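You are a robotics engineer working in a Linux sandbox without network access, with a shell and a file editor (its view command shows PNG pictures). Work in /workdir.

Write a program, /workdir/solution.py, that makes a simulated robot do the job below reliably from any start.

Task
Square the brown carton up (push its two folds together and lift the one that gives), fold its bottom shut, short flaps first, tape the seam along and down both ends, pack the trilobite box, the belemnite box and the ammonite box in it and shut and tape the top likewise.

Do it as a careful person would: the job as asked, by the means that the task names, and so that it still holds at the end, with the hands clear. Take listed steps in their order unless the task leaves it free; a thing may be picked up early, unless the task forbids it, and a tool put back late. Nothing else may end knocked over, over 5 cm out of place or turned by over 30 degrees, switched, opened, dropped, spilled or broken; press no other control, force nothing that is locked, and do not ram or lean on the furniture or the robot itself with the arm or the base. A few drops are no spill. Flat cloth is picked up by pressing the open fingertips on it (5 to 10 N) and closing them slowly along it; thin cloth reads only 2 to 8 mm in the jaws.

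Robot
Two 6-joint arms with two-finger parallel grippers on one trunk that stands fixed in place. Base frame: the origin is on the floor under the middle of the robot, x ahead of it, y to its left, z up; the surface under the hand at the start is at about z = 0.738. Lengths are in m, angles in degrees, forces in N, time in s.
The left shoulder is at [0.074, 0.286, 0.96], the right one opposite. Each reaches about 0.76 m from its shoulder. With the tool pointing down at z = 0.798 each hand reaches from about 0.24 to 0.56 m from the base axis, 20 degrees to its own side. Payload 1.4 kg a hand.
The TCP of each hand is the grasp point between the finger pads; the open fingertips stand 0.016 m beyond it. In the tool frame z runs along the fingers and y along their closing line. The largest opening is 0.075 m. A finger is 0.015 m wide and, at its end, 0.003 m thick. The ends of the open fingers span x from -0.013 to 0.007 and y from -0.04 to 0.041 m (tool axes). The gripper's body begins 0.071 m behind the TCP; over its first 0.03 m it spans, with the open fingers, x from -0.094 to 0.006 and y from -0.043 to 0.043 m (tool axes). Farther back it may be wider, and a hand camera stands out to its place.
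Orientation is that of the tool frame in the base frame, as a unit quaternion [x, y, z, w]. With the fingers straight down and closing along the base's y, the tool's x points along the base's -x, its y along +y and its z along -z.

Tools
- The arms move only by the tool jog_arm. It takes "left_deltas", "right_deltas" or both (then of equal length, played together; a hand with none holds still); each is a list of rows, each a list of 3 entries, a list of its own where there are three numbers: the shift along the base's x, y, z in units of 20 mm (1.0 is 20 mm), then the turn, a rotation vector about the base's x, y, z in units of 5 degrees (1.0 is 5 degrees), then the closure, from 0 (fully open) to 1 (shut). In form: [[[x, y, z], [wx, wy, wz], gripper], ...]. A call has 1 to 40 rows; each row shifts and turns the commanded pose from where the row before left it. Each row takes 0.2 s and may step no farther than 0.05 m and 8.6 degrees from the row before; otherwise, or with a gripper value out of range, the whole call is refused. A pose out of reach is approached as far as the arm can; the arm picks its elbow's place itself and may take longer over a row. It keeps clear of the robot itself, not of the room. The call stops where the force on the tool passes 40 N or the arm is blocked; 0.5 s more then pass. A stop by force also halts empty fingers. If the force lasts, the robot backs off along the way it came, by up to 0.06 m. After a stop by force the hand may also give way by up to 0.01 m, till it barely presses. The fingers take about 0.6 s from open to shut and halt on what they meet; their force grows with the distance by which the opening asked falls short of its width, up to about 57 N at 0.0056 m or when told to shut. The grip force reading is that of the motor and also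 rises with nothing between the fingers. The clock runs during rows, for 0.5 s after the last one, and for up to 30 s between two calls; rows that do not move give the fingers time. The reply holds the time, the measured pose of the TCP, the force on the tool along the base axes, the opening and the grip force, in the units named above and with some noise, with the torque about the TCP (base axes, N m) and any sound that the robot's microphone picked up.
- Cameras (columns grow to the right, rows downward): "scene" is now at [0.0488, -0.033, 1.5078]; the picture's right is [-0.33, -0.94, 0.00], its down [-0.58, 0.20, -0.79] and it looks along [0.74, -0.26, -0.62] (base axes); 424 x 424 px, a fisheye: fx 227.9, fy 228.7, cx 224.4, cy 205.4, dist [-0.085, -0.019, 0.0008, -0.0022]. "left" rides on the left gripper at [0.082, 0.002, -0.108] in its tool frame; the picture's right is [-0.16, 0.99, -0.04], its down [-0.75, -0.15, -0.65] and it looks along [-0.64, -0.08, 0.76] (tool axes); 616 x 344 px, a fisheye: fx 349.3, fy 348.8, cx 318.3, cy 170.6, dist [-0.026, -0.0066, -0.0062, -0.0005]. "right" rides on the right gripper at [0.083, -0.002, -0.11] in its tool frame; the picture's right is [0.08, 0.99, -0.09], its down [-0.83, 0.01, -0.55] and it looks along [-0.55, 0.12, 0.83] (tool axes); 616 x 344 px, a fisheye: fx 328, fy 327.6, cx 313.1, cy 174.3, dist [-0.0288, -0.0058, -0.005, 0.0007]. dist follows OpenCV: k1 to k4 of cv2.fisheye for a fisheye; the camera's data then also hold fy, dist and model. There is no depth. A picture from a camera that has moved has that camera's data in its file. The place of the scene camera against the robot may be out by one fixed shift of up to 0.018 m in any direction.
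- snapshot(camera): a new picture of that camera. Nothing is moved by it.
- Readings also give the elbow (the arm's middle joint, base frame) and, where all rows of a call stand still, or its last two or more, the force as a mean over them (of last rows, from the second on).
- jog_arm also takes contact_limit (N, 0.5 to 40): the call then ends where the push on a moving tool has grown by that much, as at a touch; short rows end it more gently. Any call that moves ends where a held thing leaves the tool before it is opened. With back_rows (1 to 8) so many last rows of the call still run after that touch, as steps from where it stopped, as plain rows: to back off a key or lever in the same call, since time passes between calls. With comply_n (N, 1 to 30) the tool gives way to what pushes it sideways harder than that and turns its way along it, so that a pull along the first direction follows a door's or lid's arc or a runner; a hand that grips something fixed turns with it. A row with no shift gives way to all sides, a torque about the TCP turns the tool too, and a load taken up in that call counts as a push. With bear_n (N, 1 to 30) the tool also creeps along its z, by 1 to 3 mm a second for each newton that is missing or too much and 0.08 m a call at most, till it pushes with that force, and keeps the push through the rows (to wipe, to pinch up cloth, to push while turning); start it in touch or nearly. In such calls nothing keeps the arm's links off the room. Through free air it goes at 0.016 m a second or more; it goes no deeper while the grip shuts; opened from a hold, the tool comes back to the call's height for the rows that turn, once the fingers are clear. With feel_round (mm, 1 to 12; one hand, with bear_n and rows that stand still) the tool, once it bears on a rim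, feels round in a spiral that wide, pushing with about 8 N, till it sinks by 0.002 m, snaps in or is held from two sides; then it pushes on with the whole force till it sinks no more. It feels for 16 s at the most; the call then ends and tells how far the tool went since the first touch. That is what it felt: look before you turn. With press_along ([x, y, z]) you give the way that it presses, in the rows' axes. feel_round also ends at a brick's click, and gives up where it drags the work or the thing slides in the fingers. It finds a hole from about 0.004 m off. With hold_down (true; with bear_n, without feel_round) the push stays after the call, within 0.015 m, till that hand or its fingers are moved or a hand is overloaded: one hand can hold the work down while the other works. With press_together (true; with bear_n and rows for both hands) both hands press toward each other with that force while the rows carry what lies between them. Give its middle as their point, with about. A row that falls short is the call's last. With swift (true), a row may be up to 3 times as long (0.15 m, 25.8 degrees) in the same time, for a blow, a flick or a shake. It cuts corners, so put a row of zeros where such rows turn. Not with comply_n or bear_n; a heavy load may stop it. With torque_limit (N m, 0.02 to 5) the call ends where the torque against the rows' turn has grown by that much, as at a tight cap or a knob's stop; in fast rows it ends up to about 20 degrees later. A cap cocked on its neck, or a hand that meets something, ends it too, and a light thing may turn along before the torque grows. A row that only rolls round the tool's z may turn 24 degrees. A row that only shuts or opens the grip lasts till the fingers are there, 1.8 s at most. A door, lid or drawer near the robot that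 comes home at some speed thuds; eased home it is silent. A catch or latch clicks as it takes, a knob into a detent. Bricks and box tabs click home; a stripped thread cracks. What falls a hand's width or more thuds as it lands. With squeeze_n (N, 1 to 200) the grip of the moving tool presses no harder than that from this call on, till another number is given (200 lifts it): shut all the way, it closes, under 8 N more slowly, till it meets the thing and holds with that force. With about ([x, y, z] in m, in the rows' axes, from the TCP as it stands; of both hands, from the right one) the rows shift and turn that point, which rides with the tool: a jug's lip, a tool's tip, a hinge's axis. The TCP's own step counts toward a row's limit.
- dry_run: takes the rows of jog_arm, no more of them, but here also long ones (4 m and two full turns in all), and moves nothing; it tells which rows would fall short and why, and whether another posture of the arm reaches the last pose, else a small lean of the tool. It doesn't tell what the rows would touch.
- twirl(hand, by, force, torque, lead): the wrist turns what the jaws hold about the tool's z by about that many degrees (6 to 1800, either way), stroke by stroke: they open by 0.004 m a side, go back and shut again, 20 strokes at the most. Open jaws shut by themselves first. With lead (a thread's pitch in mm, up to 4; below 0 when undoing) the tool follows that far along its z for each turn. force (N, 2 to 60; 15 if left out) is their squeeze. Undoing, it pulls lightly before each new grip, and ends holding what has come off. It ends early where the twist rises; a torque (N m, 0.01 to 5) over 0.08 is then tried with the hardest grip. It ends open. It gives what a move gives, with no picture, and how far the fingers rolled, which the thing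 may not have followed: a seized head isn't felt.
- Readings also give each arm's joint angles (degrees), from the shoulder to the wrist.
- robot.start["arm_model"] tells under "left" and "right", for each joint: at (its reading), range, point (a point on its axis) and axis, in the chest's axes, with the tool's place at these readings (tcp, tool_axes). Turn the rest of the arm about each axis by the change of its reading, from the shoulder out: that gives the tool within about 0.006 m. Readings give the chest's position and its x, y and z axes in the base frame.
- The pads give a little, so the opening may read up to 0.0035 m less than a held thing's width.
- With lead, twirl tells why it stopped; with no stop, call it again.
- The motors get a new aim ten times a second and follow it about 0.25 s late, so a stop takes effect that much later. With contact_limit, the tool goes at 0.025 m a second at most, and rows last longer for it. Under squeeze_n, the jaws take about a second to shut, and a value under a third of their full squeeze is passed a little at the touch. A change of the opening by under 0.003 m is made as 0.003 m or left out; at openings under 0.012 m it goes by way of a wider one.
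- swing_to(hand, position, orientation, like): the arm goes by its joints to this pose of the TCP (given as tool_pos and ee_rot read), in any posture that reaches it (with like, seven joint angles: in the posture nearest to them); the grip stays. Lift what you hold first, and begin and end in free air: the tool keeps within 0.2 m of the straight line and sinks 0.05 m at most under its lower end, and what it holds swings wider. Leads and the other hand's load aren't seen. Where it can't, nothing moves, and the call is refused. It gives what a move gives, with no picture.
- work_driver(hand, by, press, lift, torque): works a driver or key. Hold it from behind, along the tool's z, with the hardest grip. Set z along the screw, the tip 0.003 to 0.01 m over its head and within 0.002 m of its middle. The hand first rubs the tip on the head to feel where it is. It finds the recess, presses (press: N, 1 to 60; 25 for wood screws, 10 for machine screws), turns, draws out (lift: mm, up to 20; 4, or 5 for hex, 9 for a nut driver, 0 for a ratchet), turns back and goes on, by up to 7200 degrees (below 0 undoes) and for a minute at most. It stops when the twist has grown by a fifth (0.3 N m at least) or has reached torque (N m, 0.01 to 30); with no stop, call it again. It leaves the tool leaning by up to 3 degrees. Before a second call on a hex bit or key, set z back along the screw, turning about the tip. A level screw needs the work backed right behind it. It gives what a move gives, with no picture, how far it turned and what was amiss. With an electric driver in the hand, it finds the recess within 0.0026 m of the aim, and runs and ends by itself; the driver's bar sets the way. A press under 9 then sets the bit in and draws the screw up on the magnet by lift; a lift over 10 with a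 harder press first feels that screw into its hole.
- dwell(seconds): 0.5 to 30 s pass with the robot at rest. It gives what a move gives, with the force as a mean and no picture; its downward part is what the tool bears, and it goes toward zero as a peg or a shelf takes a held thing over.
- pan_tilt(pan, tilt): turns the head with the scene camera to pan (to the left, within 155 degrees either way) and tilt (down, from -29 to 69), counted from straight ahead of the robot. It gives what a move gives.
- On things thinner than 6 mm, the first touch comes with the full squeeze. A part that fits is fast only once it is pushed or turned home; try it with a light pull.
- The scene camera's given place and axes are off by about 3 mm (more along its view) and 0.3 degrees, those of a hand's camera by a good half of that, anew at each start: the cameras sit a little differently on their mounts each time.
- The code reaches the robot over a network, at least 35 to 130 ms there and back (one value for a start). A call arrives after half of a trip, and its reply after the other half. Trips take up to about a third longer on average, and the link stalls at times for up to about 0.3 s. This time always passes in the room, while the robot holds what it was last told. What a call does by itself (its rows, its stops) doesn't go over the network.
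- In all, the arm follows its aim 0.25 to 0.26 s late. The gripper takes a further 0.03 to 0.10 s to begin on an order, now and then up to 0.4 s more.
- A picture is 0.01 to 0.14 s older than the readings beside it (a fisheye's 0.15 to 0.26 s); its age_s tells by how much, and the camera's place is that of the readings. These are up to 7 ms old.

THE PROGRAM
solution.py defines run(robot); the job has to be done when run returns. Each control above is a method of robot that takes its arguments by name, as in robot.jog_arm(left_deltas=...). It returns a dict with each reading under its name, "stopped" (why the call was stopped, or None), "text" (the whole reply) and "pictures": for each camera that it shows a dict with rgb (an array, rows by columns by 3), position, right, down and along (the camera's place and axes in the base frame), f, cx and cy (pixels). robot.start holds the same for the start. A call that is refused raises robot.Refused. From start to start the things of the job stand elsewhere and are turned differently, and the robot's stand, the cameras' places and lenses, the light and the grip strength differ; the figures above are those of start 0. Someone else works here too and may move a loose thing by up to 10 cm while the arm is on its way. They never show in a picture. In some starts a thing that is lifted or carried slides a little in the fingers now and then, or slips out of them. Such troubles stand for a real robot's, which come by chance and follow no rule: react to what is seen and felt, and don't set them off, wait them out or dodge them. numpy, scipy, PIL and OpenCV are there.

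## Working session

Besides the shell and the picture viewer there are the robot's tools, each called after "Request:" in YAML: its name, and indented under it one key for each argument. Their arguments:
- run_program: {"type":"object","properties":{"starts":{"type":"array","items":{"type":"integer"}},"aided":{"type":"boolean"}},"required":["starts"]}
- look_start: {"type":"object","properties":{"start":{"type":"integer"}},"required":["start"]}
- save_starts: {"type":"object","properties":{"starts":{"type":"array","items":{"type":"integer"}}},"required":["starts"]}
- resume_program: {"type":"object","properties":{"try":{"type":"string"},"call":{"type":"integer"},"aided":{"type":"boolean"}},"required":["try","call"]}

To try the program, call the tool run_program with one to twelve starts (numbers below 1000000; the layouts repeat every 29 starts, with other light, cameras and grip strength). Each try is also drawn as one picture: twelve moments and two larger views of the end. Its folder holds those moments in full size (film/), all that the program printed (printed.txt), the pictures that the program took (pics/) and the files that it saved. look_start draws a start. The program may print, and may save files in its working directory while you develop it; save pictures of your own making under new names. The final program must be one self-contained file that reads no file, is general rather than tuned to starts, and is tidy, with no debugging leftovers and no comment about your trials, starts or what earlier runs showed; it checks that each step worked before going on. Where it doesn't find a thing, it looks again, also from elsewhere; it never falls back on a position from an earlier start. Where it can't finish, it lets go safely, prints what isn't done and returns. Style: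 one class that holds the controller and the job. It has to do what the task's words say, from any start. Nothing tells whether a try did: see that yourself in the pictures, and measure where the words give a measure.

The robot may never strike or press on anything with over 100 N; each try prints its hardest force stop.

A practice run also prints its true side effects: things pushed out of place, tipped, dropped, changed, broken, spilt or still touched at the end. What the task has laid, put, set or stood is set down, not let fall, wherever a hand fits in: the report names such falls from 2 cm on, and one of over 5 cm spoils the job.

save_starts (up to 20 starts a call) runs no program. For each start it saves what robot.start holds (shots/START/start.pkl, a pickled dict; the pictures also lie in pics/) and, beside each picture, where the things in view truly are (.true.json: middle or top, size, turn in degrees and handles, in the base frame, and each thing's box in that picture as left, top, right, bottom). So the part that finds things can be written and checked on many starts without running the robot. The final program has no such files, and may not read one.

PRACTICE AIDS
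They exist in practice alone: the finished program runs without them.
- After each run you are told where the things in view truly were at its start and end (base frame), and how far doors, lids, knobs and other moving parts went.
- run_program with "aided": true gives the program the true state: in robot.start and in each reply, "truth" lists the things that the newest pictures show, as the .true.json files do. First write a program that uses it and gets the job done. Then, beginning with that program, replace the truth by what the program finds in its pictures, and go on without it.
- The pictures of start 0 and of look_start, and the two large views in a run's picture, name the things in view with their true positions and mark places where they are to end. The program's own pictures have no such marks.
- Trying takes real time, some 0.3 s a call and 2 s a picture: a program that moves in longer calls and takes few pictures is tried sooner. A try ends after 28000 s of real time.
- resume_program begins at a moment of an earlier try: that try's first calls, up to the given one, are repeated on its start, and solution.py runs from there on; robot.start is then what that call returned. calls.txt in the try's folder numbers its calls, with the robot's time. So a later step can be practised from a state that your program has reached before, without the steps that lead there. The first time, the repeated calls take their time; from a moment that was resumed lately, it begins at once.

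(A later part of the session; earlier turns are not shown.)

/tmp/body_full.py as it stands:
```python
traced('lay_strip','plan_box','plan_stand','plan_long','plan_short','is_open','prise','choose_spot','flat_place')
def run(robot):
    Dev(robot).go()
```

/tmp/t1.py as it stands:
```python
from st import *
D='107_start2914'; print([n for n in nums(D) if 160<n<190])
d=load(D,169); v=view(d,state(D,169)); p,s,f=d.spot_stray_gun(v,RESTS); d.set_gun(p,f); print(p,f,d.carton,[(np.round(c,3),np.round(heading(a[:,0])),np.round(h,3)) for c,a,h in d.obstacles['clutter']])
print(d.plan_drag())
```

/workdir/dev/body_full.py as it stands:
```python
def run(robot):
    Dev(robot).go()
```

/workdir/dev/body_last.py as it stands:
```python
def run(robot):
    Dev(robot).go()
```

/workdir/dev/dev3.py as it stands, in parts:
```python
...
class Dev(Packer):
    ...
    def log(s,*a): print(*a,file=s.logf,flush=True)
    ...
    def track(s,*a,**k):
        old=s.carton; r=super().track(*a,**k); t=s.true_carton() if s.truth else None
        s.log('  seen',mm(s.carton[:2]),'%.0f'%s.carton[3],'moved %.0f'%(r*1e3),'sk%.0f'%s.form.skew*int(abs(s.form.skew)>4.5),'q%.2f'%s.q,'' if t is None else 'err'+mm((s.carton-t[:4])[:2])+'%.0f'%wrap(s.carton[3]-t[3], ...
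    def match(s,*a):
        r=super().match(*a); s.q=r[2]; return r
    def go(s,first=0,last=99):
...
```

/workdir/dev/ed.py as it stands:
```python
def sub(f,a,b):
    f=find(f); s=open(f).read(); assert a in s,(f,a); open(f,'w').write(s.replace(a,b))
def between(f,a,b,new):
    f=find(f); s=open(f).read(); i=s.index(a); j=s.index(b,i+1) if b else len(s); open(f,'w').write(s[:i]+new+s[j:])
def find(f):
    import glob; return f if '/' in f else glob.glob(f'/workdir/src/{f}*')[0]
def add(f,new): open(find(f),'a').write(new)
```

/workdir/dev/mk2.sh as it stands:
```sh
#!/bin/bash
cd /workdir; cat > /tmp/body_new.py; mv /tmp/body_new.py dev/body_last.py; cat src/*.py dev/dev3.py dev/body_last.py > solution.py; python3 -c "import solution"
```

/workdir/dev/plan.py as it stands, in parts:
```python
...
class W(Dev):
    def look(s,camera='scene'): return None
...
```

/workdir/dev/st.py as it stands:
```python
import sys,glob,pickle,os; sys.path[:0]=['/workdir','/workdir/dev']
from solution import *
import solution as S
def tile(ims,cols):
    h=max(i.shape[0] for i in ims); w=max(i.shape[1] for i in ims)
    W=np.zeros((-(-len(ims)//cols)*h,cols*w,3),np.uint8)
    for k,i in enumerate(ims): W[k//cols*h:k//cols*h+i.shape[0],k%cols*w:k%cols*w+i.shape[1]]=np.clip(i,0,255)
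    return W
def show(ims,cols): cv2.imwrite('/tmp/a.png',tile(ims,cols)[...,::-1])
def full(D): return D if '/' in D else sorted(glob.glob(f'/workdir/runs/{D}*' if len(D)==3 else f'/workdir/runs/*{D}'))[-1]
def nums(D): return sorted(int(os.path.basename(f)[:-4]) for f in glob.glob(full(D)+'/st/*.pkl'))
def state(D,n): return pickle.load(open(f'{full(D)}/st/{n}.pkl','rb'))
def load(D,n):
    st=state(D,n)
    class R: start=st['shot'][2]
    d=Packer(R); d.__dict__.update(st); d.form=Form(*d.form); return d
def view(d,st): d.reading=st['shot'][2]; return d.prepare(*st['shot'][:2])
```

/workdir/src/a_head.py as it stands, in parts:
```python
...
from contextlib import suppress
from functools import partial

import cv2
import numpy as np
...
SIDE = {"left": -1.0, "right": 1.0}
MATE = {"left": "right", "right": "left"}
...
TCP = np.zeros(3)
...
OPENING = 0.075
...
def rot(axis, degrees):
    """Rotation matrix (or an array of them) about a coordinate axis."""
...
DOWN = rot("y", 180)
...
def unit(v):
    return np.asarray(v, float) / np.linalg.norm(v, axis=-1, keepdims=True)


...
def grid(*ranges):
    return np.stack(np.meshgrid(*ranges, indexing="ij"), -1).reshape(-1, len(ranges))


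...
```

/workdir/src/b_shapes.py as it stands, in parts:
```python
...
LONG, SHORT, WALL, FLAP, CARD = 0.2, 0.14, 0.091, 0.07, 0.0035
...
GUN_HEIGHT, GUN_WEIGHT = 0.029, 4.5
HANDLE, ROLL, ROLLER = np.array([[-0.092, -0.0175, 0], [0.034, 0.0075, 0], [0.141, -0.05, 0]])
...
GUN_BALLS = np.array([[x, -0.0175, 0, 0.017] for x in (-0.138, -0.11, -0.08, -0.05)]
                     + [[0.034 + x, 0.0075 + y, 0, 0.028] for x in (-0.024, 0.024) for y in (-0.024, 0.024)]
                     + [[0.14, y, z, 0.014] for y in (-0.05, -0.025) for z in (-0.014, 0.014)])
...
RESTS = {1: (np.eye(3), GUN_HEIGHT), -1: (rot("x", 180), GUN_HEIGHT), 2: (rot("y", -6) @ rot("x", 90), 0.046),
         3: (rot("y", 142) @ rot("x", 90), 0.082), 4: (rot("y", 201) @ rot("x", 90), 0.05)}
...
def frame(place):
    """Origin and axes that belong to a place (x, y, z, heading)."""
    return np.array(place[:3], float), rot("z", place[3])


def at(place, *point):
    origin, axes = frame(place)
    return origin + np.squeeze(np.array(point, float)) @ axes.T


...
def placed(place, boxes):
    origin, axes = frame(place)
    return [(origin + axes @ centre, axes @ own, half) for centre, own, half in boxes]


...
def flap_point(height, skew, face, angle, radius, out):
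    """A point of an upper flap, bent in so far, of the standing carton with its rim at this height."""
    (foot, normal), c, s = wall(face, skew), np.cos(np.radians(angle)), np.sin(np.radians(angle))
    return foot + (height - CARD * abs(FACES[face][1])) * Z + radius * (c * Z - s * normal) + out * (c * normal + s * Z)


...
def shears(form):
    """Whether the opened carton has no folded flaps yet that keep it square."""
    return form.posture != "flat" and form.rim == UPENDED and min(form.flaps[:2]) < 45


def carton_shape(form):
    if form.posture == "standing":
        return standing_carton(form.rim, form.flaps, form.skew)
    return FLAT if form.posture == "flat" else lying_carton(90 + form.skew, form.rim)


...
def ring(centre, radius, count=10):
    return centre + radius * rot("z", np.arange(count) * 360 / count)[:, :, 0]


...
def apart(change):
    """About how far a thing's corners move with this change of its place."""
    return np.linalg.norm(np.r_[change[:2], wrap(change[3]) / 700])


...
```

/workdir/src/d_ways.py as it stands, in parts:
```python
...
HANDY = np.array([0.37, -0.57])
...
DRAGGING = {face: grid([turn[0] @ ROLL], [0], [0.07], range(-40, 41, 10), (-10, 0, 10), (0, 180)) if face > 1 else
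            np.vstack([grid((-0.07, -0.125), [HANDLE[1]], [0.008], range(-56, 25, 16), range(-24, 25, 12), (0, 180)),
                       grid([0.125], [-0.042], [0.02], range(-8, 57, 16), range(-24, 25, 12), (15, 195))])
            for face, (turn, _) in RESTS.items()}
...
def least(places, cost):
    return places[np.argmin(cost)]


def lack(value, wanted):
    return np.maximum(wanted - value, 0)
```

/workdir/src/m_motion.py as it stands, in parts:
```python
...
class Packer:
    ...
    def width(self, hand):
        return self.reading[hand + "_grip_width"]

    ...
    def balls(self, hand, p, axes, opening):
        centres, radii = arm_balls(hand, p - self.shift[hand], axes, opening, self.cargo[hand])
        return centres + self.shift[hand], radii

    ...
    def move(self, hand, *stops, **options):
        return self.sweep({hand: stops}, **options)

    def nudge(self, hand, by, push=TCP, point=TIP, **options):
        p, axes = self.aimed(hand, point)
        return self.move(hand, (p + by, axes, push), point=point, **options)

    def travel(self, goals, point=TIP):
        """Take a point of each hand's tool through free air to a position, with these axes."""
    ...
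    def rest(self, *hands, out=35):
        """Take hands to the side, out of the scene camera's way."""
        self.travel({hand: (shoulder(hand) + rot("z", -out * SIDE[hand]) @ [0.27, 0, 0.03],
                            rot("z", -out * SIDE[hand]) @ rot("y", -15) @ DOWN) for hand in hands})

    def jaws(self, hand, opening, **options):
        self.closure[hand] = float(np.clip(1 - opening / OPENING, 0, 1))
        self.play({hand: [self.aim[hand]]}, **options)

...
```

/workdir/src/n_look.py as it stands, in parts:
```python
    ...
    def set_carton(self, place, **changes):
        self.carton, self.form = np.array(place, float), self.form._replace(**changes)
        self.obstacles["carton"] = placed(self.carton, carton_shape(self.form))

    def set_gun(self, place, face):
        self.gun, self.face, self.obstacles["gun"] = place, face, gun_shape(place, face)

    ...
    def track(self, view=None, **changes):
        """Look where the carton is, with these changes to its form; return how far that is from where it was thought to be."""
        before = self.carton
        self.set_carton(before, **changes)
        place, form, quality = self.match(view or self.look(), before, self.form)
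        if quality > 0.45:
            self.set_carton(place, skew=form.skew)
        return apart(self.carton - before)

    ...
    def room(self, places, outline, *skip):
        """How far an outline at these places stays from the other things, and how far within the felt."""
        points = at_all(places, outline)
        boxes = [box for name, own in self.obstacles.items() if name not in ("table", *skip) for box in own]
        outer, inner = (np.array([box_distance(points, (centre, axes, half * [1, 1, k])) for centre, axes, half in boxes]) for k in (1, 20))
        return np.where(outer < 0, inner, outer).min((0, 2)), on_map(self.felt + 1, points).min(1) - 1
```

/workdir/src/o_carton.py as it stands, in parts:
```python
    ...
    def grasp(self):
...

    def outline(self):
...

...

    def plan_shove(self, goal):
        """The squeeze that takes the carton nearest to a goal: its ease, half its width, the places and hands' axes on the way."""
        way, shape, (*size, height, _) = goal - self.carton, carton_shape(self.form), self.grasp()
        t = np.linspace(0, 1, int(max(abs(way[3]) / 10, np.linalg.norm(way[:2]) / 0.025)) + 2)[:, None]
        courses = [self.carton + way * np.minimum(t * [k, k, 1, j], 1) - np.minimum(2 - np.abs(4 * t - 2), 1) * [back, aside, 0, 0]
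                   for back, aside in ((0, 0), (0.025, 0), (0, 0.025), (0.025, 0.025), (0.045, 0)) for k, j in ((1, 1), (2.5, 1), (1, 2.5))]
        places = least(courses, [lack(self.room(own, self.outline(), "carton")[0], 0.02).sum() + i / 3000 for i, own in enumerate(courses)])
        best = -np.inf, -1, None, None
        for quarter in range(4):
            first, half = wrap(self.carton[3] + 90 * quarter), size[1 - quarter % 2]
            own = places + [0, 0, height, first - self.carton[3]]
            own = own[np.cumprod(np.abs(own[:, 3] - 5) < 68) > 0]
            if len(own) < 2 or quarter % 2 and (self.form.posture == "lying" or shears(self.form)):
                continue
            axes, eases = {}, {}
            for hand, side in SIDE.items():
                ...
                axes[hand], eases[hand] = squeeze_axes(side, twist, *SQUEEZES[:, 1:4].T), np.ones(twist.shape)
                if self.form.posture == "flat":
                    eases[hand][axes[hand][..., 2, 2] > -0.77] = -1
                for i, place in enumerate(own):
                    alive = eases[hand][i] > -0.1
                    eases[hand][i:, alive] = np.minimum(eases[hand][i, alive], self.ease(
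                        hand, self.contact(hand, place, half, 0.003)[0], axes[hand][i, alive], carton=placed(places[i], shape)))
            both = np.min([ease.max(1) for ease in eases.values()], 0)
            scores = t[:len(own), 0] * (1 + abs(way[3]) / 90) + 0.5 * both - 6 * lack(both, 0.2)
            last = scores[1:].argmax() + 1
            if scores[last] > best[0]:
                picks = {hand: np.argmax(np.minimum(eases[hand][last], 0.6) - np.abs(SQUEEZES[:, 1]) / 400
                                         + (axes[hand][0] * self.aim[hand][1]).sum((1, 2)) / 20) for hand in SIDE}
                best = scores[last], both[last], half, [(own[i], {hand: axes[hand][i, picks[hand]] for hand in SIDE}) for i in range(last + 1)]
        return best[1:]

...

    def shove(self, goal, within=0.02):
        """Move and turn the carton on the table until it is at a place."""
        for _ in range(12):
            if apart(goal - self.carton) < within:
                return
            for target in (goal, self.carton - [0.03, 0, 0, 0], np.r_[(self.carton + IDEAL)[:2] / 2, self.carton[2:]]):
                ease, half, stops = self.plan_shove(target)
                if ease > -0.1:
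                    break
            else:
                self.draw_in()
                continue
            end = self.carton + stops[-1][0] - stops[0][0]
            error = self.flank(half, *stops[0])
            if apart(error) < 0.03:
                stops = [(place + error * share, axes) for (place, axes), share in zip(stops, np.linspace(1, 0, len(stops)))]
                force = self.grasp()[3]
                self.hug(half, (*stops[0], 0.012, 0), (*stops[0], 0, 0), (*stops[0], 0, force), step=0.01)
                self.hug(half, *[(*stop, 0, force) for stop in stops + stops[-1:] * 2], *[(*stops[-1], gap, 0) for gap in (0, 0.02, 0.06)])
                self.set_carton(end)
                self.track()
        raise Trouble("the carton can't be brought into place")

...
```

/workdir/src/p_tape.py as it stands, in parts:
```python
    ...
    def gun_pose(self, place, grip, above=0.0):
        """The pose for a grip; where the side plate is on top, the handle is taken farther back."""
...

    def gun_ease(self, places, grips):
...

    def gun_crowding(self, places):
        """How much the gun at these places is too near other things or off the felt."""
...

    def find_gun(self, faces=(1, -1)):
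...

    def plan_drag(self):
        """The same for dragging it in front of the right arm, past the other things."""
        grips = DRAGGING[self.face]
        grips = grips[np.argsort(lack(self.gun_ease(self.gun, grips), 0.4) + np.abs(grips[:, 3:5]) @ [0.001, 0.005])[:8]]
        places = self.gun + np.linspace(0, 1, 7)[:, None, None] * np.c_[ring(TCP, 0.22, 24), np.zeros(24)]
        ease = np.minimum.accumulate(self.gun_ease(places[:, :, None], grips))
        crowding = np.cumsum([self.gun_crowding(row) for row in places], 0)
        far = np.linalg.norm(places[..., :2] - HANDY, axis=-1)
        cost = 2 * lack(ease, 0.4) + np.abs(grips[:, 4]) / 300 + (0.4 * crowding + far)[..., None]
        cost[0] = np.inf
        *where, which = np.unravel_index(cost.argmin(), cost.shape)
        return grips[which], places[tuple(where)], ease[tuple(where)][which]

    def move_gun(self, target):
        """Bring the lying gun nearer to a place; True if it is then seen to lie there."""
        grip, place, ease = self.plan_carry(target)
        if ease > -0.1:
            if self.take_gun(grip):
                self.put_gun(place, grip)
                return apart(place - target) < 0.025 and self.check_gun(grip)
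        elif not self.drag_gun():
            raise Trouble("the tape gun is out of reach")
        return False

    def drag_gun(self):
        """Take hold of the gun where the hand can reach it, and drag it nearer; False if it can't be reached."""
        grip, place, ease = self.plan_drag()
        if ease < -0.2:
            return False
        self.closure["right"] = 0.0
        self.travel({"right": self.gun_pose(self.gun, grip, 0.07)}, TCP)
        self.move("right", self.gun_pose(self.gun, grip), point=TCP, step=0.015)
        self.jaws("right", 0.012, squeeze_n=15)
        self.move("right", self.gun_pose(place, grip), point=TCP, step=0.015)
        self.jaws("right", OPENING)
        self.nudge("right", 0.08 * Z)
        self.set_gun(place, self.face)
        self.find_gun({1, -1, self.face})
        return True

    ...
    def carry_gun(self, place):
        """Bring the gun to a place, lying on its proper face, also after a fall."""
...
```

```bash
cd /workdir && dev/py - <<'E'
from ed import *
sub('p_','''        things = self.room(places, GUN_BALLS[:, :3] + 0.02 * Z, "gun")[0]
        head, handle = (self.room(places, outline)[1] for outline in (np.vstack([ring(ROLL, 0.055), GUN_BALLS[-4:, :3]]), GUN_BALLS[:4, :3]))
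        return lack(things, 0.04) + lack(head, 0.02) + lack(handle, -0.03)
''','''        balls, roll = (points @ RESTS[self.face][0].T * [1, 1, 0] + 0.02 * Z for points in (GUN_BALLS[:, :3], ring(ROLL, 0.055)))
        things = self.room(places, balls, "gun")[0]
        head, handle = (self.room(places, outline)[1] for outline in (np.vstack([roll, balls[-4:]]), balls[:4]))
        return lack(things, 0.04) + 2 * lack(things, 0.01) + lack(head, 0.02) + lack(handle, -0.03)
''')
E
dev/re; cat >> /tmp/t1.py <<'E'
places = d.gun + np.linspace(0, 1, 7)[:, None, None] * np.c_[ring(TCP, 0.22, 24), np.zeros(24)]
np.set_printoptions(linewidth=200,precision=2,suppress=True)
print(np.array([d.gun_crowding(r) for r in places])[:,4:14])
grips = DRAGGING[d.face]; grips = grips[np.argsort(lack(d.gun_ease(d.gun, grips), 0.4) + np.abs(grips[:, 3:5]) @ [0.001, 0.005])[:8]]
print(np.minimum.accumulate(d.gun_ease(places[:, :, None], grips)).max(-1)[:,4:14])
E
dev/py /tmp/t1.py
```

```text
[161, 169, 177, 182, 184]
[  0.60777614  -0.61865315   0.73255381 284.        ] 4 [ 0.46       -0.19425     0.73255381 10.25      ] [(array([ 0.547, -0.756,  0.753]), np.float64(82.0), array([0.117, 0.07 , 0.02 ]))]
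(array([-3.44294941e-02,  0.00000000e+00,  7.00000000e-02, -4.00000000e+01,
        1.00000000e+01,  0.00000000e+00]), array([  0.61726617,  -0.58323587,   0.73255381, 284.        ]), np.float64(0.107285696648569))
[[0.09 0.09 0.09 0.09 0.09 0.09 0.09 0.09 0.09 0.09]
 [0.03 0.04 0.07 0.1  0.11 0.13 0.16 0.17 0.19 0.19]
 [0.02 0.02 0.05 0.08 0.13 0.17 0.22 0.27 0.28 0.31]
 [0.06 0.01 0.03 0.05 0.09 0.15 0.23 0.22 0.22 0.26]
 [0.13 0.02 0.   0.   0.02 0.09 0.14 0.11 0.11 0.14]
 [0.21 0.09 0.   0.   0.   0.03 0.03 0.02 0.02 0.04]
 [0.27 0.12 0.02 0.1  0.03 0.   0.   0.   0.   0.  ]]
[[ 0.11  0.11  0.11  0.11  0.11  0.11  0.11  0.11  0.11  0.11]
 [-5.59  0.11  0.11  0.11  0.11  0.11  0.11  0.11  0.11  0.11]
 [-5.59  0.11  0.11  0.11  0.11  0.11  0.11  0.11  0.11  0.11]
 [-5.63  0.11  0.11  0.11  0.11  0.11  0.11  0.11  0.11  0.11]
 [-6.3  -5.59  0.04 -0.08  0.11  0.11  0.11  0.11  0.11  0.11]
 [-6.9  -5.59 -0.6  -0.1  -0.51 -0.26  0.11  0.11  0.11  0.11]
 [-7.59 -6.1  -0.6  -0.29 -0.51 -0.55  0.11  0.11  0.11  0.11]]
```

```bash
cd /workdir && dev/py - <<'E'
from ed import *
between('p_','    def plan_drag','    def move_gun','''    def plan_drag(self):
        """The grip and the way with which the gun is dragged in front of the right arm, round the other things, and their ease."""
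        grips, head = DRAGGING[self.face], unit(frame(self.gun)[1] @ RESTS[self.face][0] @ X * [1, 1, 0])
        grips = grips[np.argsort(lack(self.gun_ease(self.gun, grips), 0.4) + np.abs(grips[:, 3:5]) @ [0.001, 0.005])[:8]]
        ways = np.hstack([np.linspace(0, 1, 7)[:, None, None] * ring(TCP, 0.22, 24)
                          + np.outer([0, 1, 1, 0.9, 0.7, 0.4, 0], bow * head)[:, None] for bow in (0, 0.07, -0.07)])
        places = self.gun + ways @ np.eye(3, 4)
        ease = np.minimum.accumulate(self.gun_ease(places[:, :, None], grips))
        crowding = np.cumsum([self.gun_crowding(row) for row in places], 0)
        far = np.linalg.norm(places[..., :2] - HANDY, axis=-1)
        cost = 2 * lack(ease, 0.4) + np.abs(grips[:, 4]) / 300 + (0.4 * crowding + far)[..., None]
        cost[0] = np.inf
        last, way, which = np.unravel_index(cost.argmin(), cost.shape)
        return grips[which], places[1:last + 1, way], ease[last, way, which]

''')
sub('p_','''        grip, place, ease = self.plan_drag()''','''        grip, way, ease = self.plan_drag()''')
sub('p_','''        self.move("right", self.gun_pose(place, grip), point=TCP, step=0.015)
        self.jaws("right", OPENING)
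        self.nudge("right", 0.08 * Z)
        self.set_gun(place, self.face)''','''        self.move("right", *[self.gun_pose(place, grip) for place in way], point=TCP, step=0.015)
        self.jaws("right", OPENING)
        self.nudge("right", 0.08 * Z)
        self.set_gun(way[-1], self.face)''')
E
dev/re; head -4 /tmp/t1.py > /tmp/t2.py; time dev/py /tmp/t2.py; cat dev/body_drop.py | cut -c1-220; sed -n 1,17p dev/dev3.py | cut -c1-240
```

```text
[161, 169, 177, 182, 184]
[  0.60777614  -0.61865315   0.73255381 284.        ] 4 [ 0.46       -0.19425     0.73255381 10.25      ] [(array([ 0.547, -0.756,  0.753]), np.float64(82.0), array([0.117, 0.07 , 0.02 ]))]
(array([-3.44294941e-02,  0.00000000e+00,  7.00000000e-02, -4.00000000e+01,
        1.00000000e+01,  0.00000000e+00]), array([[  0.55542433,  -0.54124242,   0.73255381, 284.        ],
       [  0.52000705,  -0.53175239,   0.73255381, 284.        ],
       [  0.48628322,  -0.52905443,   0.73255381, 284.        ],
       [  0.45425285,  -0.53314854,   0.73255381, 284.        ],
       [  0.42391593,  -0.54403472,   0.73255381, 284.        ],
       [  0.39527246,  -0.56171296,   0.73255381, 284.        ]]), np.float64(0.107285696648569))
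def drops(d,seed,count):
    rng=np.random.default_rng(seed)
    try:
        if 'gun' not in d.obstacles: d.carry_gun(d.parking); d.log('== recovered',d.n)
        for k in range(count):
            while not d.take_gun(TAPING): d.carry_gun(d.parking)
            kind=(k+seed)%4
            if kind==3:
                p,a=d.roller_pose(0,-0.17,0)[:2]; path=d.route('right',p-a@NOSE,a,d.aim['left']); d.play({'right':path[:int(len(path)*rng.uniform(.4,.85))]})
            else:
                d.travel({'right':d.roller_pose(0,-0.17,0)[:2]},NOSE)
                if kind==1: d.roll((0,-0.13,-0.052),step=.015)
                if kind==2: d.roll((0,-0.13,0.03),(0,rng.uniform(-.09,-.02),0.025,85),step=.015)
            d.peek(); d.log('== drop',kind,d.n); d.jaws('right',.03); d.let_go('right',OPENING); d.carry_gun(d.parking); d.log('== recovered',d.n)
        d.log('== DONE')
    except (Trouble,d.robot.Refused) as e: d.log('TROUBLE',e)


import pickle, glob, time, sys
A=np.array
def r3(v,n=3): return str(np.round(np.asarray(v,float),n).tolist()).replace('.0,',',').replace('.0]',']').replace(', ',',').replace('-0,','0,').replace('-0]','0]')
def mm(p): p=A(p,float); return r3(np.r_[p[:3]*1e3,p[3:]],0).replace(',nan','')
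class Dev(Packer):
    SKIP=('robot','reading','logf','recf','steps')
    def __init__(s,robot,run=None,n=None):
        s.n=0; s.truth={}; s.extra=''
        super().__init__(robot)
        if run: s.__dict__.update(pickle.load(open(glob.glob(f'/workdir/runs/{run}*/st/{n}.pkl')[0],'rb')))
        s.form=Form(*s.form); s.obstacles['stand']=BODY; s.logf=open('log.txt','w'); import os; os.makedirs('st',exist_ok=True)
        for t in robot.start.get('truth') or []: s.truth[t['name']]=dict(t,n=s.n)
    def log(s,*a): print(*a,file=s.logf,flush=True)
    def peek(s,camera='scene'): s.call('snapshot',camera=camera)
    def note(s,*a): s.log('  note',*[('%.3g'%v if isinstance(v,float) else r3(v) if isinstance(v,np.ndarray) else v) for v in a])
real	0m3.166s
user	0m3.117s
sys	0m0.056s
```

```bash
cd /workdir && dev/py - <<'E'
from ed import *
between('o_','    def plan_shove','        best = -np.inf','''    def course(self, goal):
        """Places that lead the carton to a goal, round the other things."""
        way = goal - self.carton
        t = np.linspace(0, 1, int(max(abs(way[3]) / 10, np.linalg.norm(way[:2]) / 0.025)) + 2)[:, None]
        courses = [self.carton + way * np.minimum(t * [k, k, 1, j], 1) - np.minimum(2 - np.abs(4 * t - 2), 1) * [back, aside, 0, 0]
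                   for back, aside in ((0, 0), (0.025, 0), (0, 0.025), (0.025, 0.025), (0.045, 0)) for k, j in ((1, 1), (2.5, 1), (1, 2.5))]
        return least(courses, [lack(self.room(own, self.outline(), "carton")[0], 0.02).sum() + i / 3000 for i, own in enumerate(courses)])

    def plan_shove(self, goal):
        """The squeeze that takes the carton nearest to a goal: its ease, half its width, the places and hands' axes on the way."""
        places, shape, (*size, height, _) = self.course(goal), carton_shape(self.form), self.grasp()
        gains = np.linspace(0, 1 + abs(goal[3] - self.carton[3]) / 90, len(places))
''')
sub('o_','''scores = t[:len(own), 0] * (1 + abs(way[3]) / 90) + 0.5''','''scores = gains[:len(own)] + 0.5''')
sub('o_','''    def shove(self, goal, within=0.02):''','''    def plan_lead(self, goal):
        """How well a hand on a long flap takes the open carton toward a goal; which hand, through which poses, and where to."""
        ways, places, options = grid(np.arange(-0.06, 0.07, 0.03), range(-45, 46, 15), (90, -90)), self.course(goal), []
        holds = rot("x", ways[:, 1]) @ rot("z", ways[:, 2]) @ DOWN
        for hand, face in product(SIDE, ("near", "far")):
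            edge = flap_point(self.form.rim, self.form.skew, face, 0, FLAP - 0.008, CARD / 2) + ways[:, :1] * Y
            poses = [(at(place, edge), frame(place)[1] @ holds) for place in places]
            ease = np.minimum.accumulate([self.ease(hand, p + np.array([[0 * Z], [0.04 * Z]]), axes, TCP, opening=0.04,
                                                    carton=placed(place, carton_shape(self.form)[:2])).min(0)
                                          for place, (p, axes) in zip(places, poses)])[1:]
            score = np.linspace(0, 1, len(places))[1:, None] + ease / 2 - 8 * lack(ease, 0.15) - np.abs(ways) @ [2, 0.002, 0]
            last, way = np.unravel_index(score.argmax(), score.shape)
            options.append((score.max(), hand, [(p[way], axes[way]) for p, axes in poses[:last + 2]], places[last + 1]))
        return max(options, key=lambda option: option[0])

    def lead(self, goal):
        """Lead the open carton, which a squeeze may fold up again, by a long flap; False if no hand can do so."""
        score, hand, poses, end = self.plan_lead(goal)
        if score < 0:
            return False
        self.rest(MATE[hand])
        self.closure[hand] = 0.3
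        self.travel({hand: (poses[0][0] + 0.045 * Z, poses[0][1])}, TCP)
        if self.track() < 0.015:
            self.move(hand, poses[0], point=TCP, step=0.015)
            self.jaws(hand, 0, squeeze_n=30)
            if self.width(hand) > 0.0015 and self.move(hand, *poses, point=TCP, step=0.012, turn=4):
                self.set_carton(end)
            self.jaws(hand, 0.03)
            self.nudge(hand, 0.05 * Z, step=0.015)
            self.rest(hand)
            self.track()
        return True

    def shove(self, goal, within=0.02):''')
sub('o_','''                return
            for target in (goal,''','''                return
            if self.form.posture == "standing" and shears(self.form) and max(self.form.flaps) < 45 and self.lead(goal):
                continue
            for target in (goal,''')
sub('a_','from functools import partial\n','from functools import partial\nfrom itertools import product\n')
sub('n_','''        before = self.carton
        self.set_carton(before, **changes)
        place, form, quality = self.match(view or self.look(), before, self.form)
''','''        before, view = self.carton, view or self.look()
        self.set_carton(before, **changes)
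        place, form, quality = self.match(view, before, self.form)
        for turn in (-30, 30, -60, 60) if apart(place - before) > 0.025 and quality < 0.88 else ():
            other = self.match(view, np.r_[place[:3], before[3] + turn], self.form)
            if other[2] > quality + 0.06:
                place, form, quality = other
''')
E
dev/re; cat > /tmp/t3.py <<'E'
from st import *
import re
for D in sorted(glob.glob('runs/10[67]_*')):
    n=0
    for l in open(D+'/log.txt'):
        m=re.match(r'  # (\d+) scene',l)
        if m: n=int(m[1])
        m=re.match(r'  seen \[(\d+),(-?\d+)\] (-?\d+) moved (\d+) (sk\S+)? ?q(\S+) err\S+\](\S+)',l)
        if m and float(m[6])<.88 and (int(m[4])>20 or float(m[6])<.6) and not(D[-4:]=='2912' and n>160):
            d=load(D,n); v=view(d,state(D,n)); p,f,q=d.match(v,d.carton,d.form)
            o=[d.match(v,np.r_[p[:3],d.carton[3]+t],d.form) for t in (-30,30,-60,60)]
            print(D[-4:],n,'mv',m[4],'err',m[7],'%.0f q%.2f |'%(p[3],q),*['%.0f q%.2f'%(a[0][3],a[2]) for a in o])
for D,n in (('107_start2912',131),('107_start2908',89),('107_start2915',84),('106_start2916',90),('107_start2903',103),('107_start2904',89)):
    d=load(D,min(nums(D),key=lambda k:abs(k-n)))
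    for dp in ([0,0,0,0],[0,-.07,0,0],[.06,0,0,-30],[-.07,0,0,0]):
        c=d.carton; d.set_carton(c+dp); s,h,P,e=d.plan_lead(d.spot); print(D[-4:],'%.2f'%s,h[0],np.round(apart(e-d.spot),3),end='; '); d.set_carton(c)
    print()
E
dev/py /tmp/t3.py
```

```text
2906 76 mv 11 err -0 -15 q0.56 | -15 q0.56 -14 q0.57 -106 q0.45 74 q0.46
2906 520 mv 12 err 4 -104 q0.51 | -148 q0.23 -92 q0.39 -163 q0.27 -51 q0.26
2907 452 mv 21 err 1 -29 q0.85 | -29 q0.85 27 q0.33 -90 q0.57 27 q0.33
2919 465 mv 7 err 1 -105 q0.49 | -142 q0.02 -105 q0.50 -162 q0.05 -29 q0.35
2901 479 mv 26 err 0 -36 q0.87 | -36 q0.87 20 q0.37 -93 q0.55 20 q0.37
2902 537 mv 33 err -0 -39 q0.84 | -38 q0.84 20 q0.33 -96 q0.60 35 q0.34
2911 477 mv 15 err 2 -28 q0.59 | -28 q0.59 -28 q0.59 -92 q0.39 61 q0.53
2912 136 mv 57 err -22 30 q0.83 | -24 q0.66 50 q0.96 -79 q0.85 50 q0.96
2912 146 mv 52 err -58 12 q0.66 | -2 q0.65 68 q0.96 -72 q0.77 68 q0.96
2912 151 mv 63 err -69 3 q0.70 | -5 q0.71 35 q0.65 -38 q0.70 71 q0.96
2912 156 mv 72 err -78 -6 q0.73 | -11 q0.74 -5 q0.73 -32 q0.73 72 q0.96
2913 484 mv 39 err 1 -43 q0.77 | -45 q0.76 22 q0.27 -89 q0.52 48 q0.41
2915 505 mv 5 err -1 -109 q0.58 | -122 q0.09 -109 q0.58 -186 q0.19 -39 q-0.94
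2912 1.09 r 0.028; 2912 1.09 r 0.0; 2912 1.12 r 0.0; 2912 1.14 r 0.0; 
2908 1.15 r 0.0; 2908 1.14 r 0.0; 2908 1.24 l 0.0; 2908 1.18 r 0.0; 
2915 1.05 r 0.0; 2915 1.02 r 0.0; 2915 0.96 r 0.0; 2915 1.05 r 0.0; 
2916 1.35 l 0.0; 2916 1.18 r 0.0; 2916 1.23 r 0.0; 2916 1.24 r 0.0; 
2903 1.29 l 0.0; 2903 0.75 r 0.023; 2903 0.98 r 0.0; 2903 1.16 l 0.0; 
2904 1.29 l 0.0; 2904 0.71 r 0.021; 2904 0.97 r 0.0; 2904 1.27 l 0.0; 
```

```bash
cd /workdir && dev/mk2.sh <<'E'
def run(robot):
    d=Dev(robot,'107_start2912',131)
    d.shove(d.spot); d.shove(d.spot+[0.03,-0.06,0,-35]); d.shove(d.spot+[-0.06,-0.02,0,35])
    d.go(4,4)
E
```

```text
(no output)
```

Request:
resume_program:
  try: "107_start2912"
  call: 131
  aided: true

```text
start 2912: the program ran to its end; ended at 411 s after 106 calls; force stops 0; side effects: none; picture: runs/108_start2912/film.png
truly, at the start (base frame, m): brown carton middle [0.499, -0.235, 0.747], turned -108.0 degrees; trilobite box middle [0.531, -0.029, 0.773], turned 16.0 degrees; brown carton inside top [0.461, -0.223, 0.819], turned -108.0 degrees; belemnite box middle [0.628, -0.05, 0.773], turned 108.0 degrees; ammonite box middle [0.451, -0.056, 0.773], turned -70.0 degrees; brown carton back bottom flap middle [0.378, -0.344, 0.756], turned to 0.0 degrees (shut 90.0, open 0.0); brown carton right bottom flap middle [0.373, -0.374, 0.75], turned to -0.0 degrees (shut 90.0, open 0.0); brown carton front bottom flap middle [0.421, -0.211, 0.747], turned to 0.0 degrees (shut 90.0, open 0.0); brown carton left bottom flap middle [0.434, -0.183, 0.754], turned to 0.0 degrees (shut 90.0, open 0.0); brown carton back wall middle [0.456, -0.369, 0.756], turned to 178.0 degrees (shut 90.0, open 0.0); brown carton left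 wall middle [0.508, -0.207, 0.754], turned to 2.0 degrees (shut 90.0, open 0.0); brown carton back top flap middle [0.533, -0.393, 0.756], turned to 0.0 degrees (shut 90.0, open 0.0); brown carton front top flap middle [0.576, -0.26, 0.747], turned to 0.0 degrees (shut 90.0, open 0.0); brown carton left top flap middle [0.581, -0.23, 0.754], turned to 0.0 degrees (shut 90.0, open 0.0); loan board middle [0.537, -0.045, 0.752], turned 91.0 degrees
truly, at the end (base frame, m): brown carton middle [0.401, -0.21, 0.862], turned -88.0 degrees; trilobite box middle [0.531, -0.029, 0.773], turned 16.0 degrees; brown carton inside top [0.473, -0.208, 0.902], turned -88.0 degrees; belemnite box middle [0.628, -0.05, 0.773], turned 108.0 degrees; ammonite box middle [0.451, -0.056, 0.773], turned -70.0 degrees; brown carton right wall middle [0.476, -0.31, 0.862], turned to 89.1 degrees (shut 90.0, open 0.0); brown carton right bottom flap middle [0.476, -0.275, 0.905], turned to 87.5 degrees (shut 90.0, open 0.0); brown carton front bottom flap middle [0.429, -0.209, 0.93], turned to 50.3 degrees (shut 90.0, open 0.0); brown carton right top flap middle [0.476, -0.31, 0.785], turned to 0.3 degrees (shut 90.0, open 0.0); brown carton front top flap middle [0.401, -0.21, 0.781], turned to 0.3 degrees (shut 90.0, open 0.0); brown carton back bottom flap middle [0.517, -0.208, 0.93], turned to 52.2 degrees (shut 90.0, open 0.0); red tape gun middle [0.395, -0.695, 0.774], turned 9.0 degrees; brown carton left bottom flap middle [0.47, -0.143, 0.905], turned to 87.4 degrees (shut 90.0, open 0.0); brown carton back wall middle [0.545, -0.207, 0.862], turned to 90.9 degrees (shut 90.0, open 0.0); brown carton left wall middle [0.47, -0.107, 0.862], turned to 89.1 degrees (shut 90.0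, open 0.0); brown carton back top flap middle [0.544, -0.207, 0.781], turned to 1.3 degrees (shut 90.0, open 0.0)
truly, parts that move: brown carton back bottom flap turns from 90 (shut) to 0 (open) degrees: 0 at the start, -7.8 to 90.4 on the way, 52.2 at the end; brown carton right bottom flap turns from 90 (shut) to 0 (open) degrees: -0 at the start, -0 to 114.3 on the way, 87.5 at the end; brown carton front bottom flap turns from 90 (shut) to 0 (open) degrees: 0 at the start, -1.4 to 90.3 on the way, 50.3 at the end; brown carton left bottom flap turns from 90 (shut) to 0 (open) degrees: 0 at the start, -1.3 to 112.6 on the way, 87.4 at the end; brown carton back wall turns from 90 (shut) to 0 (open) degrees: 178 at the start, 45 to 178 on the way, 90.9 at the end; brown carton left wall turns from 90 (shut) to 0 (open) degrees: 2 at the start, 2 to 135 on the way, 89.1 at the end; brown carton back top flap turns from 90 (shut) to 0 (open) degrees: 0 at the start, 0 to 6.3 on the way, 1.3 at the end; brown carton front top flap turns from 90 (shut) to 0 (open) degrees: 0 at the start, -3.9 to 12.7 on the way, 0.3 at the end
```

```bash
cd /workdir && dev/sum 1; dev/lr 108_start2912 131 175 | cut -c1-170 | grep -v "rest\|plan_lead"; dev/mk2.sh <<'E'
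def run(robot):
    d=Dev(robot,'107_start2914',169)
    d.carry_gun(d.parking)
E
```

```text
108_start2912 L12 t411 [] err [4. 4.] shorts=2 longs=2
133 t225 travel<lead r [426,-324,995] e[-2,2,-4] w53 
 seen [452,-250] 48 moved 1 q0.95 err[6,4]-0
135 t227 lead r [416,-318,964] e[-4,0,-2] w53 
136 t230 jaws<lead r [419,-319,964] e[-1,0,-3] w3 C=[450,-252,862,47,90] fbf=0
137 t232 lead r [392,-321,965] e[1,0,-2] w3 C=[450,-276,862,20,90]
138 t233 jaws<lead r [389,-320,964] e[-2,0,-3] w30 C=[450,-277,862,19,90]
139 t235 lead r [395,-330,1000] e[1,1,-4] w30 
 seen [454,-274] 19 moved 4 q0.97 err[5,3]0
143 t244 travel<lead r [382,-291,992] e[-2,0,-3] w53 
 seen [454,-274] 19 moved 1 q0.95 err[5,3]0
145 t246 lead r [381,-294,967] e[-4,0,1] w53 
146 t248 jaws<lead r [385,-293,966] e[0,1,-1] w3 C=[452,-276,862,20,90]
147 t250 lead r [376,-259,966] e[-2,-1,-1] w3 C=[446,-256,862,11,90] lw=83
148 t251 jaws<lead r [375,-259,964] e[-4,0,-3] w30 C=[446,-256,862,10,90]
149 t252 lead r [376,-256,997] e[-2,0,-3] w30 
 seen [450,-252] 10 moved 2 sk-6 q0.97 err[4,4]0
153 t262 travel<lead r [382,-288,994] e[-2,2,-2] w53 
 seen [449,-252] 10 moved 1 sk-6 q0.96 err[4,4]0
155 t263 lead r [381,-286,966] e[-2,2,0] w53 
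156 t266 jaws<lead r [383,-286,965] e[0,2,-1] w3 C=[448,-256,862,10,90] lw=84
157 t269 lead r [406,-302,965] e[1,-1,-2] w3 C=[479,-312,862,-24,90] fbf=-1
158 t270 jaws<lead r [408,-303,965] e[2,-2,-1] w30 C=[480,-313,862,-25,90]
159 t271 lead r [405,-305,999] e[1,-1,-2] w30 
 seen [485,-308] -25 moved 5 q0.97 err[5,5]-0
163 t281 travel<lead r [406,-302,993] e[-3,0,-3] w53 
 seen [484,-307] -25 moved 1 q0.96 err[4,6]-0
165 t282 lead r [405,-299,964] e[-4,1,-3] w53 
166 t285 jaws<lead r [409,-299,964] e[-1,0,-3] w3 C=[480,-314,862,-25,90] fbf=0
167 t291 lead r [357,-338,964] e[0,0,-3] w3 C=[394,-276,862,44,90]
168 t292 jaws<lead r [355,-338,964] e[-2,-1,-3] w30 C=[392,-276,862,44,90]
169 t293 lead r [357,-341,1000] e[-2,-1,-1] w30 
 seen [397,-273] 44 moved 8 sk-8 q0.96 err[5,3]0
== 4 folding the bottom call 171
173 t298 travel<lead r [341,-318,993] e[0,0,-2] w53 
 seen [397,-273] 44 moved 0 sk-8 q0.95 err[5,3]0
175 t300 lead r [336,-315,965] e[-3,1,-1] w53 
```

Request:
resume_program:
  try: "107_start2914"
  call: 169
  aided: true

```text
start 2914: the program ran to its end; ended at 434 s after 60 calls; force stops 0; side effects: polish cloth was pushed out of place; loan back bottom is still touched; loan front bottom is still touched; picture: runs/109_start2914/film.png
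truly, at the start (base frame, m): brown carton middle [0.478, -0.094, 0.733], turned -100.0 degrees; trilobite box middle [0.365, 0.268, 0.758], turned -177.0 degrees; brown carton inside top [0.439, -0.087, 0.805], turned -100.0 degrees; belemnite box middle [0.36, 0.184, 0.758], turned -160.0 degrees; ammonite box middle [0.376, 0.111, 0.758], turned 24.0 degrees; loan board middle [0.369, 0.174, 0.737], turned -174.0 degrees; brown carton front bottom flap middle [0.398, -0.08, 0.733], turned to 0.0 degrees (shut 90.0, open 0.0); brown carton back bottom flap middle [0.374, -0.218, 0.742], turned to 0.0 degrees (shut 90.0, open 0.0); brown carton left bottom flap middle [0.407, -0.051, 0.739], turned to 0.0 degrees (shut 90.0, open 0.0); brown carton back wall middle [0.454, -0.232, 0.742], turned to 178.0 degrees (shut 90.0, open 0.0); brown carton left wall middle [0.483, -0.064, 0.739], turned to 2.0 degrees (shut 90.0, open 0.0); brown carton left top flap middle [0.559, -0.077, 0.739], turned to 0.0 degrees (shut 90.0, open 0.0); brown carton front top flap middle [0.558, -0.107, 0.733], turned to 0.0 degrees (shut 90.0, open 0.0); brown carton back top flap middle [0.534, -0.245, 0.742], turned to 0.0 degrees (shut 90.0, open 0.0); red tape gun middle [0.422, -0.466, 0.76], turned -24.0 degrees
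truly, at the end (base frame, m): brown carton middle [0.386, -0.203, 0.848], turned -79.0 degrees; trilobite box middle [0.365, 0.268, 0.758], turned -177.0 degrees; brown carton inside top [0.457, -0.189, 0.887], turned -79.0 degrees; belemnite box middle [0.36, 0.184, 0.758], turned -160.0 degrees; ammonite box middle [0.376, 0.111, 0.758], turned 24.0 degrees; brown carton left bottom flap middle [0.444, -0.126, 0.889], turned to 90.0 degrees (shut 90.0, open 0.0); brown carton back bottom flap middle [0.493, -0.186, 0.893], turned to 90.3 degrees (shut 90.0, open 0.0); brown carton front bottom flap middle [0.421, -0.196, 0.893], turned to 90.3 degrees (shut 90.0, open 0.0); brown carton left wall middle [0.438, -0.091, 0.848], turned to 88.6 degrees (shut 90.0, open 0.0); brown carton back wall middle [0.528, -0.179, 0.848], turned to 91.4 degrees (shut 90.0, open 0.0); brown carton right bottom flap middle [0.47, -0.256, 0.889], turned to 90.0 degrees (shut 90.0, open 0.0); red tape gun middle [0.394, -0.621, 0.763], turned 29.0 degrees; brown carton left top flap middle [0.438, -0.091, 0.77], turned to 0.0 degrees (shut 90.0, open 0.0); brown carton back top flap middle [0.527, -0.179, 0.766], turned to 1.8 degrees (shut 90.0, open 0.0); brown carton front top flap middle [0.386, -0.203, 0.766], turned to 0.3 degrees (shut 90.0, open 0.0); brown carton right wall middle [0.476, -0.291, 0.848], turned to 88.6 degrees (shut 90.0, open 0.0)
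truly, parts that move: brown carton front bottom flap turns from 90 (shut) to 0 (open) degrees: 0 at the start, 0 to 90.4 on the way, 90.3 at the end; brown carton back bottom flap turns from 90 (shut) to 0 (open) degrees: 0 at the start, -6.6 to 90.4 on the way, 90.3 at the end; brown carton left bottom flap turns from 90 (shut) to 0 (open) degrees: 0 at the start, 0 to 108.9 on the way, 90 at the end; brown carton back wall turns from 90 (shut) to 0 (open) degrees: 178 at the start, 45 to 178 on the way, 91.4 at the end; brown carton left wall turns from 90 (shut) to 0 (open) degrees: 2 at the start, 2 to 135 on the way, 88.6 at the end; brown carton left top flap turns from 90 (shut) to 0 (open) degrees: 0 at the start, 0 to 0 on the way, 0 at the end; brown carton front top flap turns from 90 (shut) to 0 (open) degrees: 0 at the start, -3.4 to 2.3 on the way, 0.3 at the end; brown carton back top flap turns from 90 (shut) to 0 (open) degrees: 0 at the start, 0 to 6.1 on the way, 1.8 at the end
```

```bash
cd /workdir && dev/gl 109_start2914 | cut -c1-170 | head -20
```

```text
 note gun [.609,-.62,284] 1.081 4
! plan_drag ([-34,0,70,-40,10,0] .. -.072) 
174 t325 jaws<drag r [598,-586,831] e[-2,0,0] w57 gun=[606,-614,781,104,92]
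175 t330 drag<carry r [417,-475,835] e[7,1,4] w56 gun=[429,-501,783,106,95] clo=[490,-721,0,0]
176 t331 jaws<drag r [417,-475,835] e[6,1,3] w75 gun=[433,-500,781,104,90] clo=[491,-721,0,0]
177 t332 drag<carry r [422,-490,906] e[7,-2,5] w75 gun=[432,-500,781,105,90]
 note gun [.437,-.506,283.5] 1.117 4
182 t344 topple<carry r [383,-489,901] e[3,-5,3] w0 gun=[307,-547,166,177] clo=[487,-722,0,0]
 # 184 scene gun=[307,-549,166,176]
 note gun [.32,-.551,165] .841 -1
! plan_carry ([-62,-18,-5,8,0,180] [418,-577,30] 1) 
 # 186 scene gun=[307,-550,166,176]
 note gun [.316,-.551,163] .836 -1
191 t359 jaws<pick_up r [385,-593,757] e[-2,-2,0] w22 gun=[307,-550,164,176]
 # 199 scene gun=[423,-570,30,175]
 note gun [.427,-.576,26] .971 -1
202 t387 jaws<pick_up r [327,-608,758] e[2,-1,0] w23 gun=[422,-572,30,176]
 note gun [.415,-.559,27] 1.087 1
! plan_carry ([-62,-18,-5,-12,0,0] [398,-617,30] 1) 
220 t423 jaws<pick_up r [364,-594,756] e[0,1,0] w22 gun=[408,-553,760,25,0]
```

```bash
cd /workdir && dev/py - <<'E'
from ed import *
sub('p_','''        self.jaws("right", 0.012, squeeze_n=15)
        self.move("right", *[self.gun_pose(place, grip) for place in way], point=TCP, step=0.015)
''','''        stands = self.face > 1
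        self.jaws("right", 0.012, squeeze_n=30 if stands else 15)
        self.move("right", *[(*self.gun_pose(place, grip, 0.05 * stands), GUN_WEIGHT * stands * Z) for place in (self.gun, *way)],
                  self.gun_pose(way[-1], grip), point=TCP, step=0.012)
''')
sub('p_','''"""Take hold of the gun where the hand can reach it, and drag it nearer; False if it can't be reached."""''','''"""Take hold of the gun where the hand can, and drag it nearer, or lift it if it stands; False if it can't be reached."""''')
E
dev/re
```

```text
(no output)
```

Request:
resume_program:
  try: "107_start2914"
  call: 169
  aided: true

```text
start 2914: the program ran to its end; ended at 432 s after 61 calls; force stops 0; side effects: loan back bottom is still touched; loan front bottom is still touched; picture: runs/110_start2914/film.png
truly, at the start (base frame, m): brown carton middle [0.478, -0.094, 0.733], turned -100.0 degrees; trilobite box middle [0.365, 0.268, 0.758], turned -177.0 degrees; brown carton inside top [0.439, -0.087, 0.805], turned -100.0 degrees; belemnite box middle [0.36, 0.184, 0.758], turned -160.0 degrees; ammonite box middle [0.376, 0.111, 0.758], turned 24.0 degrees; loan board middle [0.369, 0.174, 0.737], turned -174.0 degrees; brown carton front bottom flap middle [0.398, -0.08, 0.733], turned to 0.0 degrees (shut 90.0, open 0.0); brown carton back bottom flap middle [0.374, -0.218, 0.742], turned to 0.0 degrees (shut 90.0, open 0.0); brown carton left bottom flap middle [0.407, -0.051, 0.739], turned to 0.0 degrees (shut 90.0, open 0.0); brown carton back wall middle [0.454, -0.232, 0.742], turned to 178.0 degrees (shut 90.0, open 0.0); brown carton left wall middle [0.483, -0.064, 0.739], turned to 2.0 degrees (shut 90.0, open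 0.0); brown carton left top flap middle [0.559, -0.077, 0.739], turned to 0.0 degrees (shut 90.0, open 0.0); brown carton front top flap middle [0.558, -0.107, 0.733], turned to 0.0 degrees (shut 90.0, open 0.0); brown carton back top flap middle [0.534, -0.245, 0.742], turned to 0.0 degrees (shut 90.0, open 0.0); red tape gun middle [0.422, -0.466, 0.76], turned -24.0 degrees
truly, at the end (base frame, m): brown carton middle [0.386, -0.203, 0.848], turned -79.0 degrees; trilobite box middle [0.365, 0.268, 0.758], turned -177.0 degrees; brown carton inside top [0.457, -0.189, 0.887], turned -79.0 degrees; belemnite box middle [0.36, 0.184, 0.758], turned -160.0 degrees; ammonite box middle [0.376, 0.111, 0.758], turned 24.0 degrees; brown carton left bottom flap middle [0.444, -0.126, 0.889], turned to 90.0 degrees (shut 90.0, open 0.0); brown carton back bottom flap middle [0.493, -0.186, 0.893], turned to 90.3 degrees (shut 90.0, open 0.0); brown carton front bottom flap middle [0.421, -0.196, 0.893], turned to 90.3 degrees (shut 90.0, open 0.0); brown carton left wall middle [0.438, -0.091, 0.848], turned to 88.6 degrees (shut 90.0, open 0.0); brown carton back wall middle [0.528, -0.179, 0.848], turned to 91.4 degrees (shut 90.0, open 0.0); brown carton right bottom flap middle [0.47, -0.256, 0.889], turned to 90.0 degrees (shut 90.0, open 0.0); red tape gun middle [0.402, -0.62, 0.76], turned 32.0 degrees; brown carton left top flap middle [0.438, -0.091, 0.77], turned to 0.0 degrees (shut 90.0, open 0.0); brown carton back top flap middle [0.527, -0.179, 0.766], turned to 1.8 degrees (shut 90.0, open 0.0); brown carton front top flap middle [0.386, -0.203, 0.766], turned to 0.3 degrees (shut 90.0, open 0.0); brown carton right wall middle [0.476, -0.291, 0.848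], turned to 88.6 degrees (shut 90.0, open 0.0)
truly, parts that move: brown carton front bottom flap turns from 90 (shut) to 0 (open) degrees: 0 at the start, 0 to 90.3 on the way, 90.3 at the end; brown carton back bottom flap turns from 90 (shut) to 0 (open) degrees: 0 at the start, 0 to 90.3 on the way, 90.3 at the end; brown carton left bottom flap turns from 90 (shut) to 0 (open) degrees: 0 at the start, 0 to 90 on the way, 90 at the end; brown carton back wall turns from 90 (shut) to 0 (open) degrees: 178 at the start, 91.4 to 178 on the way, 91.4 at the end; brown carton left wall turns from 90 (shut) to 0 (open) degrees: 2 at the start, 2 to 88.6 on the way, 88.6 at the end; brown carton left top flap turns from 90 (shut) to 0 (open) degrees: 0 at the start, 0 to 0 on the way, 0 at the end; brown carton front top flap turns from 90 (shut) to 0 (open) degrees: 0 at the start, 0 to 0.3 on the way, 0.3 at the end; brown carton back top flap turns from 90 (shut) to 0 (open) degrees: 0 at the start, 0 to 1.9 on the way, 1.8 at the end
```

```bash
cd /workdir && dev/gl 110_start2914 | cut -c1-170 | head -12; dev/sum 1
```

```text
 note gun [.608,-.619,283] 1.073 4
! plan_drag ([-34,0,70,-40,10,0] .. -.144) 
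174 t324 jaws<drag r [599,-585,830] e[-2,0,-1] w57 gun=[606,-613,781,104,91]
175 t332 drag<carry r [402,-474,832] e[-8,1,1] w56 gun=[411,-501,781,105,92]
176 t333 jaws<drag r [408,-475,829] e[-2,0,-3] w75 gun=[413,-501,781,104,90]
 note gun [.419,-.506,283.5] 1.203 4
182 t344 topple<carry r [364,-488,901] e[2,-4,2] w0 gun=[301,-533,140,176]
 # 184 scene gun=[301,-534,140,176]
 note gun [.309,-.533,138] .919 -1
! plan_carry ([-62,-18,-5,-8,0,180] [418,-577,30] .272) 
 # 186 scene gun=[299,-537,139,174]
 note gun [.308,-.535,138] .932 -1
110_start2914 L14 t430 [] err [4. 1.] drag_gur:gun-34 carry_gr:gun-10
```

```bash
cd /workdir; dev/mk2.sh < dev/body_full.py
```

```text
(no output)
```

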